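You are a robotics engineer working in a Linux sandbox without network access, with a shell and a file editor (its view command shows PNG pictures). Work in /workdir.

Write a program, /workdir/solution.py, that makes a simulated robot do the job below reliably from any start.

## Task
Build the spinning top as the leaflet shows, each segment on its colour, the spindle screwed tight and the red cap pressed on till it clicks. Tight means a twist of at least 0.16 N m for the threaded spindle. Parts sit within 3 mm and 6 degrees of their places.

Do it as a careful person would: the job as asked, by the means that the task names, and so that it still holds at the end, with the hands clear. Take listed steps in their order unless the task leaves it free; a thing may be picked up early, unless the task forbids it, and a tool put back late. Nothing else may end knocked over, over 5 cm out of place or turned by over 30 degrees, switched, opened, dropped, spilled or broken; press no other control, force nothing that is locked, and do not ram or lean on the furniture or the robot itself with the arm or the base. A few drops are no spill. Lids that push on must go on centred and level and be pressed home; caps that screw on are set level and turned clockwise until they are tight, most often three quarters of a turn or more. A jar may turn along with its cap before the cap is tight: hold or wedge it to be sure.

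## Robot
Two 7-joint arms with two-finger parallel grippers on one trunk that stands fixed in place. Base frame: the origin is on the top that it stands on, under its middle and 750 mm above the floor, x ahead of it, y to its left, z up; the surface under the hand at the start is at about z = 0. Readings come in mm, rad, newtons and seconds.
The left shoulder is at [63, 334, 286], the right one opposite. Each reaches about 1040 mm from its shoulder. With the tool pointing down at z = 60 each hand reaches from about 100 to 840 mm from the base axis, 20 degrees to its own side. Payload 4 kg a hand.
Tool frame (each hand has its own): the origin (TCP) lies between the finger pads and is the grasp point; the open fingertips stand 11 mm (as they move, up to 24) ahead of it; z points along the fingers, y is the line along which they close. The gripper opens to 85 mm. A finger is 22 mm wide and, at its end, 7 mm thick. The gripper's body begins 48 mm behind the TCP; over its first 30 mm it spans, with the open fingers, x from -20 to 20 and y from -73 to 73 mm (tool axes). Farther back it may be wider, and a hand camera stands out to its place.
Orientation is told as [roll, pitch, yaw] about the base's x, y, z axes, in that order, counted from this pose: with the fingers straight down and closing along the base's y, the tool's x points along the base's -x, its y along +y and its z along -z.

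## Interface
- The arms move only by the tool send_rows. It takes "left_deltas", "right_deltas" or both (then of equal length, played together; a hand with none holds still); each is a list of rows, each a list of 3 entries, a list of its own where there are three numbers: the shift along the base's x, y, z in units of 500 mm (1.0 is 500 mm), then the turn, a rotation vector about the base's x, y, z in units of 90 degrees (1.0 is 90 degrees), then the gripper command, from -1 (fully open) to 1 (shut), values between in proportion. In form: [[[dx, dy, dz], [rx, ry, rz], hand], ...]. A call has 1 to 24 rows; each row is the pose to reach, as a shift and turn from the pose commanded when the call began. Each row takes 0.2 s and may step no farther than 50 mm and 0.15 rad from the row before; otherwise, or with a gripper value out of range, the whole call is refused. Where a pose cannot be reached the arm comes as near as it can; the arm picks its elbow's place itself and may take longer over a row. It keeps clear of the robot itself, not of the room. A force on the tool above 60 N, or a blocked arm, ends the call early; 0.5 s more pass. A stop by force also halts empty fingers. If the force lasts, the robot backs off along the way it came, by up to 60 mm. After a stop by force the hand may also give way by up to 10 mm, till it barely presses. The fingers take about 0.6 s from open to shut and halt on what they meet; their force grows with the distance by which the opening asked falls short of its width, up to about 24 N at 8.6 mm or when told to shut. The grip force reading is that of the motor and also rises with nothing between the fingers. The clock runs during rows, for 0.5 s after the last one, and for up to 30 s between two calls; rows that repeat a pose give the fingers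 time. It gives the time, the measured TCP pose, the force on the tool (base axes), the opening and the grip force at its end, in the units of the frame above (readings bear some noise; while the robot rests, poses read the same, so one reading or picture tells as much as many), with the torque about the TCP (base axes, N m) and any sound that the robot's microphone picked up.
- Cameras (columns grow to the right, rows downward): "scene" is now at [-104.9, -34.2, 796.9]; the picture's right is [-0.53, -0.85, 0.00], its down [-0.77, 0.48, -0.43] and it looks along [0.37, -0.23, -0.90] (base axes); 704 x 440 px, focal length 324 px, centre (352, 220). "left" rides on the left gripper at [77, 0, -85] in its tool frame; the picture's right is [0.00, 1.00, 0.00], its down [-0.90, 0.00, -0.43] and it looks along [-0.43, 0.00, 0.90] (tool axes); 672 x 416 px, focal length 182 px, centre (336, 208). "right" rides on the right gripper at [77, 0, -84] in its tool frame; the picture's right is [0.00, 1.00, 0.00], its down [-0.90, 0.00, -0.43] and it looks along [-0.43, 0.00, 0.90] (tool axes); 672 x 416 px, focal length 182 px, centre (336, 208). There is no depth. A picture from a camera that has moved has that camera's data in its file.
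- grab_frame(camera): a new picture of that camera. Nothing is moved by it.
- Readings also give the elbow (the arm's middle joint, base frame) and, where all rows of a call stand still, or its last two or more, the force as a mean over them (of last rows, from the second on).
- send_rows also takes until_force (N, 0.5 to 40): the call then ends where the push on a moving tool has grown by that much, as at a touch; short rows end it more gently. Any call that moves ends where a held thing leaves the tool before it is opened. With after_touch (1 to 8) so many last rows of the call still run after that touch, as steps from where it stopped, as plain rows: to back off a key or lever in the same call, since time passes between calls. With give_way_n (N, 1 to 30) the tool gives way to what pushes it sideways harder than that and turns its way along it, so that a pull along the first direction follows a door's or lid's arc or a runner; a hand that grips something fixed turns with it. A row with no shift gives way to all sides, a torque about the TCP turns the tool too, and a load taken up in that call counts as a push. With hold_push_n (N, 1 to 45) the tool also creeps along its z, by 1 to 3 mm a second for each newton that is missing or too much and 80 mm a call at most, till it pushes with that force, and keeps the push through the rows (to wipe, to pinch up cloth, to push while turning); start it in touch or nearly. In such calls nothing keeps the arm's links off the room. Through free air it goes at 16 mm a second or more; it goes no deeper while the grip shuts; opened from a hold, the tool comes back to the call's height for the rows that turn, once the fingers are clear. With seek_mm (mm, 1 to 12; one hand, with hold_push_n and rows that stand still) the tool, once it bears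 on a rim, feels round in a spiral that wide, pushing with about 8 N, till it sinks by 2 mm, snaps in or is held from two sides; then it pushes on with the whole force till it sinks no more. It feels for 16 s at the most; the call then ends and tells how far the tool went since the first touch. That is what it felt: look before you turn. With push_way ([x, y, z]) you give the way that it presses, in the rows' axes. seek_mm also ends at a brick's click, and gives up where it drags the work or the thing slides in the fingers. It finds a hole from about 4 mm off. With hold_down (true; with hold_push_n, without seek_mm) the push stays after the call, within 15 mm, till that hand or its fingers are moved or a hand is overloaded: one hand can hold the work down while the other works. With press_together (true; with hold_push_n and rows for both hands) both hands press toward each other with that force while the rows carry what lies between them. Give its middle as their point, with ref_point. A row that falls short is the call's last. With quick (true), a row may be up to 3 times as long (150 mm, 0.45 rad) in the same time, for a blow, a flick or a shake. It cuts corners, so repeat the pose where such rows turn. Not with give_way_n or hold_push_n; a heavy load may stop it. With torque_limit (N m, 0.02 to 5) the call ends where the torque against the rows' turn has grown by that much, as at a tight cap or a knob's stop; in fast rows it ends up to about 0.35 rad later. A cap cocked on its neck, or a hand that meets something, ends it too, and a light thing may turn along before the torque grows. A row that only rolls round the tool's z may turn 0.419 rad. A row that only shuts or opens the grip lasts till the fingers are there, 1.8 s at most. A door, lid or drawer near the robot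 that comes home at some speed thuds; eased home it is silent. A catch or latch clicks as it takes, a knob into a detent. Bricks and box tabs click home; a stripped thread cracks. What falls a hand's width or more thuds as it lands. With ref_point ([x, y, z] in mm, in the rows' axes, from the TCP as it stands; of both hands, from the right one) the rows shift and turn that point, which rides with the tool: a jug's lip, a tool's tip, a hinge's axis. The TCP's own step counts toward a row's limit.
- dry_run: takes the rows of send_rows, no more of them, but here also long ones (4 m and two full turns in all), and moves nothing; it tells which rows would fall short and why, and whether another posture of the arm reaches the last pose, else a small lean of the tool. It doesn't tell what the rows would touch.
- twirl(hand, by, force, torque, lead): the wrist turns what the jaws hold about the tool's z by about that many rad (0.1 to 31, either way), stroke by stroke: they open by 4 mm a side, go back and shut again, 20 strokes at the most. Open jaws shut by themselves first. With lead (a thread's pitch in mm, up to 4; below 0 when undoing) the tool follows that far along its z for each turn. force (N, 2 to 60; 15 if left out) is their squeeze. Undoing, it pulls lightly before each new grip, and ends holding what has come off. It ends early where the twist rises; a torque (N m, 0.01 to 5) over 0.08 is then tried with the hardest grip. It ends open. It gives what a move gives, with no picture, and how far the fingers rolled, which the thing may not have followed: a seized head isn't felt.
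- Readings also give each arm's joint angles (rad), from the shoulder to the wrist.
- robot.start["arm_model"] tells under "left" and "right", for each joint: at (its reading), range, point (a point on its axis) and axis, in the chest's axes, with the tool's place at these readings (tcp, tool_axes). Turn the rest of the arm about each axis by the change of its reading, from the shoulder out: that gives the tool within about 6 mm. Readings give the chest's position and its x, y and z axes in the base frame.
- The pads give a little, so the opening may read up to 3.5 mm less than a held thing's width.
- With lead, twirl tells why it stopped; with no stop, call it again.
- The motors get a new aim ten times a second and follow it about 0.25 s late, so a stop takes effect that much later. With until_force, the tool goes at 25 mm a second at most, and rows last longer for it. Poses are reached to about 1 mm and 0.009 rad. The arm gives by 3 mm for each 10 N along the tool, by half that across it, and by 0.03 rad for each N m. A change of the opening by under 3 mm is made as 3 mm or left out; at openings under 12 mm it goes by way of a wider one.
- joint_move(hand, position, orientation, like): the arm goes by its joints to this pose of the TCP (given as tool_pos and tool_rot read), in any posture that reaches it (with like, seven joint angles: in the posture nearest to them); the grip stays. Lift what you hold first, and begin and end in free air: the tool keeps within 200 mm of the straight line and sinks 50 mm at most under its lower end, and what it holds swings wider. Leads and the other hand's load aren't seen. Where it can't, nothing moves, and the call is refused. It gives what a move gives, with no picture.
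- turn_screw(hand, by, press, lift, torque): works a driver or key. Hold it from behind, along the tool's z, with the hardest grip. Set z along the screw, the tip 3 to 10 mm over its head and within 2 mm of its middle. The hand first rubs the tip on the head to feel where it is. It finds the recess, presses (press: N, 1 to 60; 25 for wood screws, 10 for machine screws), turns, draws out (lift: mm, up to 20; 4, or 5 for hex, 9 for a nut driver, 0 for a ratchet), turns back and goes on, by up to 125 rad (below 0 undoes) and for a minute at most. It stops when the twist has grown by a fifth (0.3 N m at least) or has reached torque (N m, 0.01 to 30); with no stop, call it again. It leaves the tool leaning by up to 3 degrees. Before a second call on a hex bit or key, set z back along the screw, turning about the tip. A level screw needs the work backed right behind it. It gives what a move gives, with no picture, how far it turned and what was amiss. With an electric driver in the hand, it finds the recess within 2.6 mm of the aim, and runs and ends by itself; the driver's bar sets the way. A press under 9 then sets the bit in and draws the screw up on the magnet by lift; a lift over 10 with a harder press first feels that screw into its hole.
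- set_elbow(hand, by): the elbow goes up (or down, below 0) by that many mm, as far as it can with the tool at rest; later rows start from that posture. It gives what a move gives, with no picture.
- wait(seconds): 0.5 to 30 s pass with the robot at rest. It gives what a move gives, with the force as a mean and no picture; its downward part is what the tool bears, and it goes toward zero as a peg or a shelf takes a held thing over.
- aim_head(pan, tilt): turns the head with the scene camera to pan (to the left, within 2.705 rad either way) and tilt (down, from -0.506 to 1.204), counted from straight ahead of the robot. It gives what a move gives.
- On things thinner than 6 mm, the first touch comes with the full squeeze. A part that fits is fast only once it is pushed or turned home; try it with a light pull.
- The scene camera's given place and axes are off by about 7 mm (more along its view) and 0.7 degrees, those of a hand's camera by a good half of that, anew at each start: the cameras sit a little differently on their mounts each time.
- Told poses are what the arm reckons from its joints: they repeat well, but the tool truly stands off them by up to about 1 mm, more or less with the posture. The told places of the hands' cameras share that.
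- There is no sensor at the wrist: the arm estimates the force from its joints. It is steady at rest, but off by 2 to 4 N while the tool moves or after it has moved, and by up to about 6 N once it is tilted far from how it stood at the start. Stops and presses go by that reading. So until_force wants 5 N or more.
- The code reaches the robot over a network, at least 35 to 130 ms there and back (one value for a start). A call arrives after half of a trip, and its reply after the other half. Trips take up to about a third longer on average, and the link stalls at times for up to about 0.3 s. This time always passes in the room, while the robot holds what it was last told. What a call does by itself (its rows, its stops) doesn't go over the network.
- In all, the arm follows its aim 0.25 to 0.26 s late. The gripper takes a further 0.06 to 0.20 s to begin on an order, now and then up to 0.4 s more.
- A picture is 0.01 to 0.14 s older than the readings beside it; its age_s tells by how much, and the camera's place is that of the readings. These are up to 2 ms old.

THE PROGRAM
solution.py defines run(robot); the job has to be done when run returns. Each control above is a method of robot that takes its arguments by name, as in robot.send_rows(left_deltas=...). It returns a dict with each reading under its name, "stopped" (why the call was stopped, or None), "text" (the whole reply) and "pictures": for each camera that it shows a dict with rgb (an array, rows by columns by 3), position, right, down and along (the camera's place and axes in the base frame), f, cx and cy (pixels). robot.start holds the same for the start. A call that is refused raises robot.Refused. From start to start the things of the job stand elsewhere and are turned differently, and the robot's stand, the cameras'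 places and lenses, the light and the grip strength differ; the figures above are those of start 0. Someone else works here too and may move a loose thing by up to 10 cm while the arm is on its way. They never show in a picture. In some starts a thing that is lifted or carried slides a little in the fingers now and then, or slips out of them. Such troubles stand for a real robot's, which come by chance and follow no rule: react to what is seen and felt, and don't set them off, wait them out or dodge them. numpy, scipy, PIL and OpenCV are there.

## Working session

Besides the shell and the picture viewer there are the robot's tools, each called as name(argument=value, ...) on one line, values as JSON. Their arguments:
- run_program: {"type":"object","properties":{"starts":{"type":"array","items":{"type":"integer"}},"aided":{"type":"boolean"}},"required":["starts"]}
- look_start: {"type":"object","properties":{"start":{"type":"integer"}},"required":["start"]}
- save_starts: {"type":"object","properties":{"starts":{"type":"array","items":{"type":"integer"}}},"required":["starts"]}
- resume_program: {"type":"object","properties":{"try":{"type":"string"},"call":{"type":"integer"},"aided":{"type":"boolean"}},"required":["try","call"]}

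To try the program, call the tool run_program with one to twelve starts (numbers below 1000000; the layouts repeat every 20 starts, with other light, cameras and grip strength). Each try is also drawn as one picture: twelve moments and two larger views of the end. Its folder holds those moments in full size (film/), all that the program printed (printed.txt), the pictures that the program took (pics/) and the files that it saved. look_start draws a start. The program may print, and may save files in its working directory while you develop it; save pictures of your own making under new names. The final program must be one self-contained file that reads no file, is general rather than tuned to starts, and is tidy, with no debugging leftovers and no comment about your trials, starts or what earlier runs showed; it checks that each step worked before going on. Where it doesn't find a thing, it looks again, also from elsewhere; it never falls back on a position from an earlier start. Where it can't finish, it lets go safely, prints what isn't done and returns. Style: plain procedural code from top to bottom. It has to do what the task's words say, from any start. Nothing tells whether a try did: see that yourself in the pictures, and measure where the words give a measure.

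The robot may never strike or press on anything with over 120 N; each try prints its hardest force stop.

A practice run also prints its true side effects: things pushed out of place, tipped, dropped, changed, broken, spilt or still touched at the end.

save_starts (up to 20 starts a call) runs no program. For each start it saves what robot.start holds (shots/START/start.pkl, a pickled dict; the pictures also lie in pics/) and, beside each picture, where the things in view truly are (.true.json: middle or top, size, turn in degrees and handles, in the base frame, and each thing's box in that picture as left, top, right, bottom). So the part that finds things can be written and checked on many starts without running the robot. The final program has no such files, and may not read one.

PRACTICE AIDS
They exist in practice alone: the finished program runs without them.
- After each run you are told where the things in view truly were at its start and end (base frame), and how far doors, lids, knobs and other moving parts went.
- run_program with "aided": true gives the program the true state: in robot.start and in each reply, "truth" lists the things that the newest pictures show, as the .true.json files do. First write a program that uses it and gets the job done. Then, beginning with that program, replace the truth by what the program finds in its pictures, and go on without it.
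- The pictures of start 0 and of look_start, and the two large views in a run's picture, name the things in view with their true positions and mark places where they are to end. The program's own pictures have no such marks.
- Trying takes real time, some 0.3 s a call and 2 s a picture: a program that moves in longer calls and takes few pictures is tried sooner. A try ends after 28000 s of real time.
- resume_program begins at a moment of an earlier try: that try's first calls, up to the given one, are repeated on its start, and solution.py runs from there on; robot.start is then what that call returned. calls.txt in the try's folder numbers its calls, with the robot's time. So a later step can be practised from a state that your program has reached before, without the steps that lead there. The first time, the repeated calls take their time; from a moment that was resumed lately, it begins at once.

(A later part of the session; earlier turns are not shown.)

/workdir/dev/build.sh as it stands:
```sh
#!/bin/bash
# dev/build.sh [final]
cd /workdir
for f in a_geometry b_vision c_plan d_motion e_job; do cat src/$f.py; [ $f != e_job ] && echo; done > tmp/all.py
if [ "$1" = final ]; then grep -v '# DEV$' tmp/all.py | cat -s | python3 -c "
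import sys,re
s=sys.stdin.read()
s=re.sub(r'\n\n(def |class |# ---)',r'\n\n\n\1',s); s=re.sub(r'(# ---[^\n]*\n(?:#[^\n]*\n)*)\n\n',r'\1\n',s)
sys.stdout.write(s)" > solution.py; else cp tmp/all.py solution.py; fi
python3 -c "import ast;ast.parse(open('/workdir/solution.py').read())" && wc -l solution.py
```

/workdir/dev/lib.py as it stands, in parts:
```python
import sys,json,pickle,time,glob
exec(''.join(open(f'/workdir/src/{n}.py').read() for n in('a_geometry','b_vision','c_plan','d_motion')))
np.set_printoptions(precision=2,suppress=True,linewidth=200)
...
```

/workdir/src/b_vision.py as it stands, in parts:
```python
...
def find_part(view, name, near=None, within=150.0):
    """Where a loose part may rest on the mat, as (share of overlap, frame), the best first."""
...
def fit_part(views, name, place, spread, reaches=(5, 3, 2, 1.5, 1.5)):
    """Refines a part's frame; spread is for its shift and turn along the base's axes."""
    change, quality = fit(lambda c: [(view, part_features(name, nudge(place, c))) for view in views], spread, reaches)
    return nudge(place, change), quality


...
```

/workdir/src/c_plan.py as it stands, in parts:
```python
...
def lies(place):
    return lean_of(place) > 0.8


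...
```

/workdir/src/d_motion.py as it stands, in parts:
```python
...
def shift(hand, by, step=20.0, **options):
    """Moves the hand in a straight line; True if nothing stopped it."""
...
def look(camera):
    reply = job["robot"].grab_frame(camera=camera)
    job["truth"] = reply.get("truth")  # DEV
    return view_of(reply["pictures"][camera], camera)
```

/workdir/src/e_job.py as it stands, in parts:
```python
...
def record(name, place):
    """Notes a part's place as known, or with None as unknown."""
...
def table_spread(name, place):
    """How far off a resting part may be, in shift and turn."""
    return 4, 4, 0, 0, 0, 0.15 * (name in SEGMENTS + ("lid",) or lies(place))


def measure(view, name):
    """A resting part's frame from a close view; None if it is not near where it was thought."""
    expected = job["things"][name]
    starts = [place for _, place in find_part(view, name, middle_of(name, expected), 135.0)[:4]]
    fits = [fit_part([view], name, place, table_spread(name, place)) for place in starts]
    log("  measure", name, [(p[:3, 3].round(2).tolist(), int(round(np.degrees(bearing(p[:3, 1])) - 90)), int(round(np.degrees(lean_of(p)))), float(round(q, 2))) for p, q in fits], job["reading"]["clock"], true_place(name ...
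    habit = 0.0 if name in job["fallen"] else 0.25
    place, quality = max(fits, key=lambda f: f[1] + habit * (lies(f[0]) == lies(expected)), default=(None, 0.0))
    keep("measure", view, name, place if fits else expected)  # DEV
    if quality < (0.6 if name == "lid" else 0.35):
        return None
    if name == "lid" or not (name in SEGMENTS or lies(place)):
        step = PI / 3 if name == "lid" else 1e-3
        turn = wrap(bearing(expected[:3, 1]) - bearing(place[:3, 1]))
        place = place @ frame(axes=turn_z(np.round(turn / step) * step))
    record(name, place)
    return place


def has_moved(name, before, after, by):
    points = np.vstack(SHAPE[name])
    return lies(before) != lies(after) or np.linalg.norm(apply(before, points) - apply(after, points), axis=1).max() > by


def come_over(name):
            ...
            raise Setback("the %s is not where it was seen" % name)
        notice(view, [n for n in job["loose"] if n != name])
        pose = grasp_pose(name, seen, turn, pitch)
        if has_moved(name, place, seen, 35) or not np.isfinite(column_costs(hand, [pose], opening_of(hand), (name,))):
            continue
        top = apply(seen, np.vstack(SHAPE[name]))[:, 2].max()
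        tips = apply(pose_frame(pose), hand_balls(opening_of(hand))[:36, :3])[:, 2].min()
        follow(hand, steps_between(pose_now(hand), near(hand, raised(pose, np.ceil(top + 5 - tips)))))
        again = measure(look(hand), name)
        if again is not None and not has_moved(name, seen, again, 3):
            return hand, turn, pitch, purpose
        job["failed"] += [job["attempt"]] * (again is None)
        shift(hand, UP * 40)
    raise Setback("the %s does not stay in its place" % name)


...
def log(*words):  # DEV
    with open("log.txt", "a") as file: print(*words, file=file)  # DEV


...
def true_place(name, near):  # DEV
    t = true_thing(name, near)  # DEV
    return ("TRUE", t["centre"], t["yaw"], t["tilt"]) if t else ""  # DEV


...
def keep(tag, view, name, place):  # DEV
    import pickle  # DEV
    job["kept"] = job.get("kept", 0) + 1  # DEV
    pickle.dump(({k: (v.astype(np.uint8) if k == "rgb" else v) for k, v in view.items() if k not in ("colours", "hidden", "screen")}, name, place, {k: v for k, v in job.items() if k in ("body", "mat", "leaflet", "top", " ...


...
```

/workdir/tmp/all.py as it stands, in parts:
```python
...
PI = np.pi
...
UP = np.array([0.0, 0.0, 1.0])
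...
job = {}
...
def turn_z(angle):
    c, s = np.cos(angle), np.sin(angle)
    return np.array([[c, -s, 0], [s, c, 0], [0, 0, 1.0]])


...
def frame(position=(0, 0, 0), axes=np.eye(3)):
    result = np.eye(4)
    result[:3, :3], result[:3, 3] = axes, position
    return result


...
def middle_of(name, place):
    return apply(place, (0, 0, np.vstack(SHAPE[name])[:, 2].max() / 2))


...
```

```bash
cd /workdir && cat > dev/ed.py <<'EOF'
def sub(p,a,b,cnt=1):
    p='/workdir/src/'+{'G':'a_geometry','V':'b_vision','P':'c_plan','M':'d_motion','J':'e_job'}[p]+'.py'
    s=open(p).read()
    assert a in s,(p,a)
    open(p,'w').write(s.replace(a,b,cnt))
def between(p,a,b,new):
    p='/workdir/src/'+{'G':'a_geometry','V':'b_vision','P':'c_plan','M':'d_motion','J':'e_job'}[p]+'.py'
    s=open(p).read(); i=s.index(a); j=s.index(b,i) if b else len(s)
    open(p,'w').write(s[:i]+new+s[j:])
EOF
python3 - <<'EOF'
exec(open('/workdir/dev/ed.py').read())
sub('J','''    starts = [place for _, place in find_part(view, name, middle_of(name, expected), 135.0)[:4]]
    fits = [fit_part([view], name, place, table_spread(name, place)) for place in starts]
''','''    starts = [place for _, place in find_part(view, name, middle_of(name, expected), 135.0)[:4]] + [expected]
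    if name == "lid":
        starts = [place @ frame(axes=turn_z(k * PI / 9)) for place in starts for k in range(3)]
    fits = [fit_part([view], name, place, table_spread(name, place)) for place in starts]
    fits = sorted([f for f in fits if f[1] > 0.45], key=lambda f: -f[1])
''')
sub('J','''for p, q in fits], job["reading"]["clock"], true_place''','''for p, q in fits[:2]], job["reading"]["clock"], true_place''')
sub('J','''    if quality < (0.6 if name == "lid" else 0.35):
        return None''','''    if place is None:
        return None''')
sub('J','''    place, quality = max(fits, key=lambda f: f[1] + habit * (lies(f[0]) == lies(expected)), default=(None, 0.0))''','''    place, _ = max(fits, key=lambda f: f[1] + habit * (lies(f[0]) == lies(expected)), default=(None, 0.0))''')
sub('J','''        again = measure(look(hand), name)
        if again is not None and not has_moved(name, seen, again, 3):
            return hand, turn, pitch, purpose
        job["failed"] += [job["attempt"]] * (again is None)
        shift(hand, UP * 40)
''','''        closer = look(hand)
        again, quality = fit_part([closer], name, seen, table_spread(name, seen), (3, 2, 1.5, 1.5))
        keep("measure", closer, name, again)  # DEV
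        log("  closer", (again - seen)[:2, 3], round(quality, 2), true_place(name, middle_of(name, seen)))  # DEV
        if quality > 0.42 and np.linalg.norm((again - seen)[:2, 3]) < 2.5:
            record(name, fit_part([view, closer], name, seen, table_spread(name, seen), (2, 1.5, 1.5))[0])
            return hand, turn, pitch, purpose
        job["failed"].append(job["attempt"])
        shift(hand, UP * 40)
''')
EOF
dev/build.sh
```

```text
1550 solution.py
```

run_program(starts=[0,1,2,3,4,5,6,7], aided=true)

```text
start 0: the program ran to its end; ended at 846 s after 450 calls; force stops 0; side effects: spin bowl tipped; picture: runs/016_start0/film.png
truly, at the start (base frame, mm): ballast weight middle [348.0, -49.0, 13.0], turned 8.0 degrees; colour segment middle [109.0, 35.0, 10.0], turned 129.0 degrees; colour segment middle [283.0, 63.0, 10.0], turned 38.0 degrees; colour segment middle [93.0, -158.0, 10.0], turned 132.0 degrees; dome lid middle [347.0, -358.0, 18.0], turned 121.0 degrees; grip sleeve middle [179.0, -634.0, 19.0], turned -9.0 degrees; threaded spindle middle [487.0, -425.0, 10.0], turned -148.0 degrees; end cap middle [239.0, -639.0, 11.0], turned 13.0 degrees; leaflet middle [550.0, -91.0, 133.0], turned -88.0 degrees; spinning top body middle [293.0, -190.0, 62.0], turned -90.0 degrees
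truly, at the end (base frame, mm): colour segment middle [419.0, 314.0, 42.0], turned 65.0 degrees; colour segment middle [385.0, 279.0, 63.0], turned -163.0 degrees; colour segment middle [415.0, 266.0, 23.0], turned -67.0 degrees; dome lid middle [414.0, 283.0, 50.0], turned 65.0 degrees; grip sleeve middle [224.0, 92.0, 11.0], turned 78.0 degrees; threaded spindle middle [450.0, 267.0, 83.0], turned 75.0 degrees; end cap middle [198.0, -8.0, 11.0], turned 44.0 degrees; spinning top body middle [397.0, 291.0, 36.0], turned 65.0 degrees
Trying again: the cap is not where it was seen
Trying again: the cap is not where it was seen
Trying again: the cap is not where it was seen
Trying again: the cap does not click
Trying again: the cap does not click
left to do: ['cap']

start 1: the program ran to its end; ended at 970 s after 514 calls; force stops 3, the hardest at 76 N; side effects: spin bowl tipped; picture: runs/016_start1/film.png
truly, at the start (base frame, mm): ballast weight middle [259.0, 285.0, 13.0], turned -94.0 degrees; colour segment middle [343.0, 124.0, 10.0], turned 68.0 degrees; colour segment middle [353.0, 206.0, 10.0], turned 100.0 degrees; colour segment middle [79.0, 75.0, 10.0], turned 80.0 degrees; dome lid middle [249.0, -194.0, 18.0], turned -48.0 degrees; grip sleeve middle [186.0, 37.0, 19.0], turned -27.0 degrees; threaded spindle middle [419.0, -372.0, 10.0], turned -29.0 degrees; end cap middle [186.0, -395.0, 11.0], turned -60.0 degrees; leaflet middle [550.0, -47.0, 133.0], turned -85.0 degrees; spinning top body middle [293.0, -40.0, 62.0], turned -90.0 degrees
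truly, at the end (base frame, mm): ballast weight middle [232.0, -573.0, 39.0], turned -9.0 degrees; colour segment middle [232.0, -599.0, 23.0], turned -84.0 degrees; colour segment middle [252.0, -572.0, 63.0], turned 13.0 degrees; colour segment middle [205.0, -559.0, 42.0], turned 144.0 degrees; dome lid middle [225.0, -584.0, 51.0], turned 96.0 degrees; grip sleeve middle [329.0, 130.0, 11.0], turned 19.0 degrees; threaded spindle middle [202.0, -616.0, 83.0], turned 59.0 degrees; end cap middle [291.0, -41.0, 39.0], turned 124.0 degrees; spinning top body middle [235.0, -569.0, 36.0], turned -84.0 degrees; wafer cone middle [387.0, -782.0, 49.0], turned -90.0 degrees; wafer rim middle [277.0, -765.0, 9.0], turned -98.0 degrees
Trying again: the cap does not click
Trying again: the cap is not where it was seen
Trying again: the left arm was stopped: stopped in row 10 (left hand): the force on the tool passed its limit at 76 N (the readings are from after the stop); the commanded pose is now the measured one
Trying again: the left arm was stopped: stopped in row 10 (left hand): the force on the tool passed its limit at 71 N (the readings are from after the stop); the commanded pose is now the measured one
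Trying again: the left arm was stopped: stopped in row 10 (left hand): the force on the tool passed its limit at 76 N (the readings are from after the stop); the commanded pose is now the measured one
left to do: ['cap']

start 2: the program ran to its end; ended at 1010 s after 550 calls; force stops 3, the hardest at 79 N; side effects: spin bowl tipped; picture: runs/016_start2/film.png
truly, at the start (base frame, mm): ballast weight middle [387.0, 185.0, 13.0], turned -157.0 degrees; colour segment middle [422.0, 286.0, 10.0], turned 49.0 degrees; colour segment middle [185.0, 346.0, 10.0], turned -138.0 degrees; colour segment middle [62.0, 122.0, 10.0], turned -140.0 degrees; dome lid middle [338.0, -146.0, 18.0], turned -53.0 degrees; grip sleeve middle [284.0, 114.0, 19.0], turned 17.0 degrees; threaded spindle middle [106.0, -106.0, 10.0], turned 26.0 degrees; end cap middle [366.0, -344.0, 11.0], turned 107.0 degrees; spinning top body middle [293.0, 10.0, 62.0], turned -90.0 degrees; leaflet middle [537.0, -25.0, 133.0], turned -90.0 degrees
truly, at the end (base frame, mm): ballast weight middle [220.0, -561.0, 39.0], turned -174.0 degrees; colour segment middle [208.0, -584.0, 23.0], turned -110.0 degrees; colour segment middle [237.0, -568.0, 63.0], turned -14.0 degrees; colour segment middle [201.0, -537.0, 42.0], turned 118.0 degrees; dome lid middle [208.0, -567.0, 50.0], turned 70.0 degrees; grip sleeve middle [418.0, -63.0, 11.0], turned 96.0 degrees; threaded spindle middle [173.0, -585.0, 83.0], turned -2.0 degrees; end cap middle [294.0, 12.0, 41.0], turned 161.0 degrees; spinning top body middle [224.0, -558.0, 36.0], turned -110.0 degrees; wafer cone middle [387.0, -732.0, 49.0], turned -90.0 degrees; wafer rim middle [277.0, -715.0, 9.0],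 turned -98.0 degrees; wafer cone middle [387.0, -800.0, 49.0], turned -90.0 degrees
Trying again: the ballast slipped out
Trying again: the ballast does not go down into its seat
Trying again: no way to the top was found for the yellow
Trying again: the cap does not click
Trying again: the cap is not where it was seen
Trying again: the left arm was stopped: stopped in row 10 (left hand): the force on the tool passed its limit at 71 N (the readings are from after the stop); the commanded pose is now the measured one
Trying again: the left arm was stopped: stopped in row 10 (left hand): the force on the tool passed its limit at 79 N (the readings are from after the stop); the commanded pose is now the measured one
Trying again: the left arm was stopped: stopped in row 10 (left hand): the force on the tool passed its limit at 68 N (the readings are from after the stop); the commanded pose is now the measured one
left to do: ['cap']

start 3: the program ran to its end; ended at 1008 s after 589 calls; force stops 0; side effects: spin bowl tipped; picture: runs/016_start3/film.png
truly, at the start (base frame, mm): ballast weight middle [324.0, 330.0, 13.0], turned -86.0 degrees; colour segment middle [137.0, 471.0, 10.0], turned 44.0 degrees; colour segment middle [187.0, 141.0, 10.0], turned 20.0 degrees; colour segment middle [315.0, 244.0, 10.0], turned -23.0 degrees; dome lid middle [306.0, -64.0, 18.0], turned -68.0 degrees; grip sleeve middle [237.0, -177.0, 19.0], turned -92.0 degrees; threaded spindle middle [180.0, -20.0, 10.0], turned -165.0 degrees; end cap middle [171.0, -276.0, 11.0], turned 59.0 degrees; spinning top body middle [293.0, 110.0, 62.0], turned -90.0 degrees; leaflet middle [574.0, 147.0, 133.0], turned -86.0 degrees
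truly, at the end (base frame, mm): ballast weight middle [315.0, -551.0, 39.0], turned -59.0 degrees; colour segment middle [313.0, -582.0, 42.0], turned -103.0 degrees; colour segment middle [339.0, -541.0, 23.0], turned 30.0 degrees; colour segment middle [307.0, -534.0, 63.0], turned 126.0 degrees; dome lid middle [328.0, -555.0, 51.0], turned -150.0 degrees; grip sleeve middle [264.0, 9.0, 11.0], turned 6.0 degrees; threaded spindle middle [366.0, -563.0, 83.0], turned 43.0 degrees; end cap middle [293.0, 110.0, 42.0], turned 36.0 degrees; spinning top body middle [310.0, -550.0, 36.0], turned -103.0 degrees; wafer cone middle [387.0, -632.0, 49.0], turned -90.0 degrees; wafer cone middle [387.0, -700.0, 49.0], turned -90.0 degrees; wafer rim middle [276.0, -631.0, 9.0], turned -84.0 degrees; wooden cone stand middle [387.0, -700.0, 33.0], turned -90.0 degrees; wafer cone middle [387.0, -768.0, 49.0], turned -90.0 degrees
Trying again: the cap does not click
Trying again: the cap is not where it was seen
Trying again: the cap is not where it was seen
Trying again: the cap is not to be seen
Trying again: the cap is not to be seen
left to do: ['cap']

start 4: the program ran to its end; ended at 1058 s after 555 calls; force stops 0; side effects: spin bowl tipped; picture: runs/016_start4/film.png
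truly, at the start (base frame, mm): ballast weight middle [326.0, 278.0, 13.0], turned 11.0 degrees; colour segment middle [412.0, 384.0, 10.0], turned 122.0 degrees; colour segment middle [192.0, 333.0, 10.0], turned 115.0 degrees; colour segment middle [125.0, 121.0, 10.0], turned -114.0 degrees; dome lid middle [250.0, -51.0, 18.0], turned 117.0 degrees; grip sleeve middle [274.0, -170.0, 19.0], turned -9.0 degrees; threaded spindle middle [302.0, -301.0, 10.0], turned -143.0 degrees; end cap middle [347.0, -227.0, 11.0], turned -62.0 degrees; leaflet middle [518.0, 49.0, 133.0], turned -77.0 degrees; spinning top body middle [243.0, 110.0, 62.0], turned -90.0 degrees
truly, at the end (base frame, mm): colour segment middle [238.0, -529.0, 63.0], turned -84.0 degrees; colour segment middle [256.0, -484.0, 42.0], turned 47.0 degrees; colour segment middle [214.0, -506.0, 23.0], turned 179.0 degrees; dome lid middle [230.0, -501.0, 51.0], turned 47.0 degrees; grip sleeve middle [237.0, 118.0, 45.0], turned 138.0 degrees; threaded spindle middle [201.0, -474.0, 83.0], turned 26.0 degrees; end cap middle [416.0, -42.0, 13.0], turned 19.0 degrees; wafer cone middle [337.0, -632.0, 49.0], turned -90.0 degrees; spinning top body middle [243.0, -513.0, 36.0], turned -85.0 degrees; wafer cone middle [337.0, -700.0, 49.0], turned -90.0 degrees; wafer rim middle [222.0, -603.0, 9.0], turned -98.0 degrees; wooden cone stand middle [337.0, -700.0, 33.0], turned -90.0 degrees; wafer cone middle [337.0, -768.0, 49.0], turned -90.0 degrees
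Trying again: the cap does not click
Trying again: the cap does not click
Trying again: the cap does not click
Trying again: the cap is not in the grip
Trying again: no way to the cap was found
left to do: ['cap']

start 5: the program ran to its end; ended at 1153 s after 652 calls; force stops 0; side effects: spin bowl tipped; picture: runs/016_start5/film.png
truly, at the start (base frame, mm): ballast weight middle [379.0, 275.0, 13.0], turned -48.0 degrees; colour segment middle [249.0, 312.0, 10.0], turned -143.0 degrees; colour segment middle [405.0, 391.0, 10.0], turned -120.0 degrees; colour segment middle [263.0, 455.0, 10.0], turned -52.0 degrees; dome lid middle [373.0, -48.0, 18.0], turned -18.0 degrees; grip sleeve middle [246.0, -148.0, 19.0], turned -13.0 degrees; threaded spindle middle [160.0, 68.0, 10.0], turned -56.0 degrees; end cap middle [364.0, -172.0, 11.0], turned 160.0 degrees; spinning top body middle [293.0, 110.0, 62.0], turned -90.0 degrees; leaflet middle [576.0, 101.0, 133.0], turned -93.0 degrees
truly, at the end (base frame, mm): ballast weight middle [234.0, -574.0, 39.0], turned -12.0 degrees; colour segment middle [230.0, -599.0, 23.0], turned -92.0 degrees; colour segment middle [254.0, -576.0, 63.0], turned 5.0 degrees; colour segment middle [209.0, -556.0, 42.0], turned 136.0 degrees; dome lid middle [225.0, -583.0, 51.0], turned -92.0 degrees; grip sleeve middle [204.0, 114.0, 19.0], turned 75.0 degrees; threaded spindle middle [198.0, -612.0, 83.0], turned -3.0 degrees; end cap middle [292.0, 110.0, 38.0], turned -96.0 degrees; spinning top body middle [238.0, -570.0, 36.0], turned -92.0 degrees; wafer cone middle [387.0, -632.0, 49.0], turned -90.0 degrees; wafer cone middle [387.0, -700.0, 49.0], turned -90.0 degrees; wafer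 rim middle [290.0, -640.0, 9.0], turned -119.0 degrees; wooden cone stand middle [387.0, -700.0, 33.0], turned -90.0 degrees; wafer cone middle [387.0, -768.0, 49.0], turned -90.0 degrees
Trying again: the left arm was stopped: stopped in row 4 (left hand): the held thing left the tool; the commanded pose is now the measured one
Trying again: the blue does not go down into its seat
Trying again: the cap does not click
Trying again: the cap does not click
Trying again: the cap is not where it was seen
Trying again: the cap is not to be seen
Trying again: the cap is not to be seen
left to do: ['cap']

start 6: the program ran to its end; ended at 1231 s after 729 calls; force stops 0; side effects: spin bowl tipped; picture: runs/016_start6/film.png
truly, at the start (base frame, mm): ballast weight middle [170.0, 300.0, 13.0], turned 121.0 degrees; colour segment middle [329.0, 473.0, 10.0], turned 143.0 degrees; colour segment middle [95.0, 197.0, 10.0], turned -172.0 degrees; colour segment middle [298.0, 255.0, 10.0], turned 95.0 degrees; dome lid middle [528.0, -287.0, 18.0], turned -90.0 degrees; grip sleeve middle [325.0, -168.0, 19.0], turned -144.0 degrees; threaded spindle middle [219.0, -21.0, 10.0], turned 111.0 degrees; end cap middle [246.0, -141.0, 11.0], turned -32.0 degrees; leaflet middle [518.0, 162.0, 133.0], turned -79.0 degrees; spinning top body middle [293.0, 60.0, 62.0], turned -90.0 degrees
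truly, at the end (base frame, mm): ballast weight middle [320.0, -568.0, 39.0], turned -129.0 degrees; colour segment middle [317.0, -598.0, 42.0], turned -105.0 degrees; colour segment middle [344.0, -559.0, 23.0], turned 27.0 degrees; colour segment middle [312.0, -551.0, 63.0], turned 123.0 degrees; dome lid middle [332.0, -571.0, 51.0], turned 27.0 degrees; grip sleeve middle [189.0, 3.0, 11.0], turned 109.0 degrees; threaded spindle middle [371.0, -582.0, 83.0], turned 42.0 degrees; end cap middle [292.0, 61.0, 39.0], turned -150.0 degrees; spinning top body middle [315.0, -567.0, 36.0], turned -105.0 degrees; wafer cone middle [387.0, -682.0, 49.0], turned -90.0 degrees; wafer rim middle [277.0, -665.0, 9.0], turned -98.0 degrees; wafer cone middle [387.0, -750.0, 49.0], turned -90.0 degrees; wooden cone stand middle [387.0, -750.0, 33.0], turned -90.0 degrees; wafer cone middle [387.0, -818.0, 49.0], turned -90.0 degrees
Trying again: the spindle does not go down into its seat
Trying again: the left arm was stopped: stopped in row 10 (left hand): the held thing left the tool; the commanded pose is now the measured one
Trying again: the cap does not click
Trying again: the cap does not click
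Trying again: the cap is not where it was seen
Trying again: the cap is not to be seen
Trying again: the cap is not to be seen
left to do: ['cap']

start 7: the program crashed; ended at 1021 s after 512 calls; force stops 0; side effects: spin bowl tipped; picture: runs/016_start7/film.png
truly, at the start (base frame, mm): ballast weight middle [273.0, 209.0, 13.0], turned -172.0 degrees; colour segment middle [173.0, 201.0, 10.0], turned -148.0 degrees; colour segment middle [275.0, 311.0, 10.0], turned 57.0 degrees; colour segment middle [225.0, 419.0, 10.0], turned 60.0 degrees; dome lid middle [129.0, -113.0, 18.0], turned 115.0 degrees; grip sleeve middle [257.0, -250.0, 19.0], turned 111.0 degrees; threaded spindle middle [346.0, -83.0, 10.0], turned -22.0 degrees; end cap middle [148.0, -309.0, 11.0], turned 69.0 degrees; leaflet middle [516.0, 62.0, 133.0], turned -89.0 degrees; spinning top body middle [243.0, 60.0, 62.0], turned -90.0 degrees
truly, at the end (base frame, mm): ballast weight middle [196.0, -35.0, 39.0], turned 155.0 degrees; colour segment middle [219.0, -24.0, 23.0], turned 34.0 degrees; colour segment middle [187.0, -19.0, 63.0], turned 129.0 degrees; colour segment middle [197.0, -66.0, 42.0], turned -99.0 degrees; dome lid middle [210.0, -37.0, 51.0], turned 34.0 degrees; grip sleeve middle [49.0, 92.0, 11.0], turned -84.0 degrees; threaded spindle middle [249.0, -43.0, 83.0], turned -155.0 degrees; end cap middle [243.0, 59.0, 38.0], turned -67.0 degrees; spinning top body middle [191.0, -34.0, 36.0], turned 34.0 degrees
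Trying again: the cap does not click
Trying again: the cap is not where it was seen
Trying again: the right arm fell short
Traceback (most recent call last):
  File "solution.py", line 1542, in run
    mount_part(name)
    ~~~~~~~~~~^^^^^^
  File "solution.py", line 1465, in mount_part
    search([name])
    ~~~~~~^^^^^^^^
  File "solution.py", line 1143, in search
    if travel(hand, station(hand, outward, 330.0, 270.0)):
       ~~~~~~^^^^^^^^^^^^^^^^^^^^^^^^^^^^^^^^^^^^^^^^^^^^
  File "solution.py", line 1063, in travel
    follow(hand, path)
    ~~~~~~^^^^^^^^^^^^
  File "solution.py", line 1052, in follow
    raise Setback("the %s arm fell short" % hand)
<run_path>.Setback: the right arm fell short

During handling of the above exception, another exception occurred:

Traceback (most recent call last):
  File "solution.py", line 1547, in run
    withdraw()
    ~~~~~~~~^^
  File "solution.py", line 1496, in withdraw
    park(hand)
    ~~~~^^^^^^
  File "solution.py", line 1085, in park
    if not travel(hand, home(hand)):
           ~~~~~~^^^^^^^^^^^^^^^^^^
  File "solution.py", line 1063, in travel
    follow(hand, path)
    ~~~~~~^^^^^^^^^^^^
  File "solution.py", line 1052, in follow
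    raise Setback("the %s arm fell short" % hand)
<run_path>.Setback: the right arm fell short
```

```bash
cd /workdir; ls; wc -l src/*.py; ls runs | tail -12
```

```text
dev
pics
runs
shots
solution.py
src
start0
tmp
  168 src/a_geometry.py
  426 src/b_vision.py
  347 src/c_plan.py
  154 src/d_motion.py
  451 src/e_job.py
 1546 total
012_start11
013_start11
014_start11
015_start11
016_start0
016_start1
016_start2
016_start3
016_start4
016_start5
016_start6
016_start7
```

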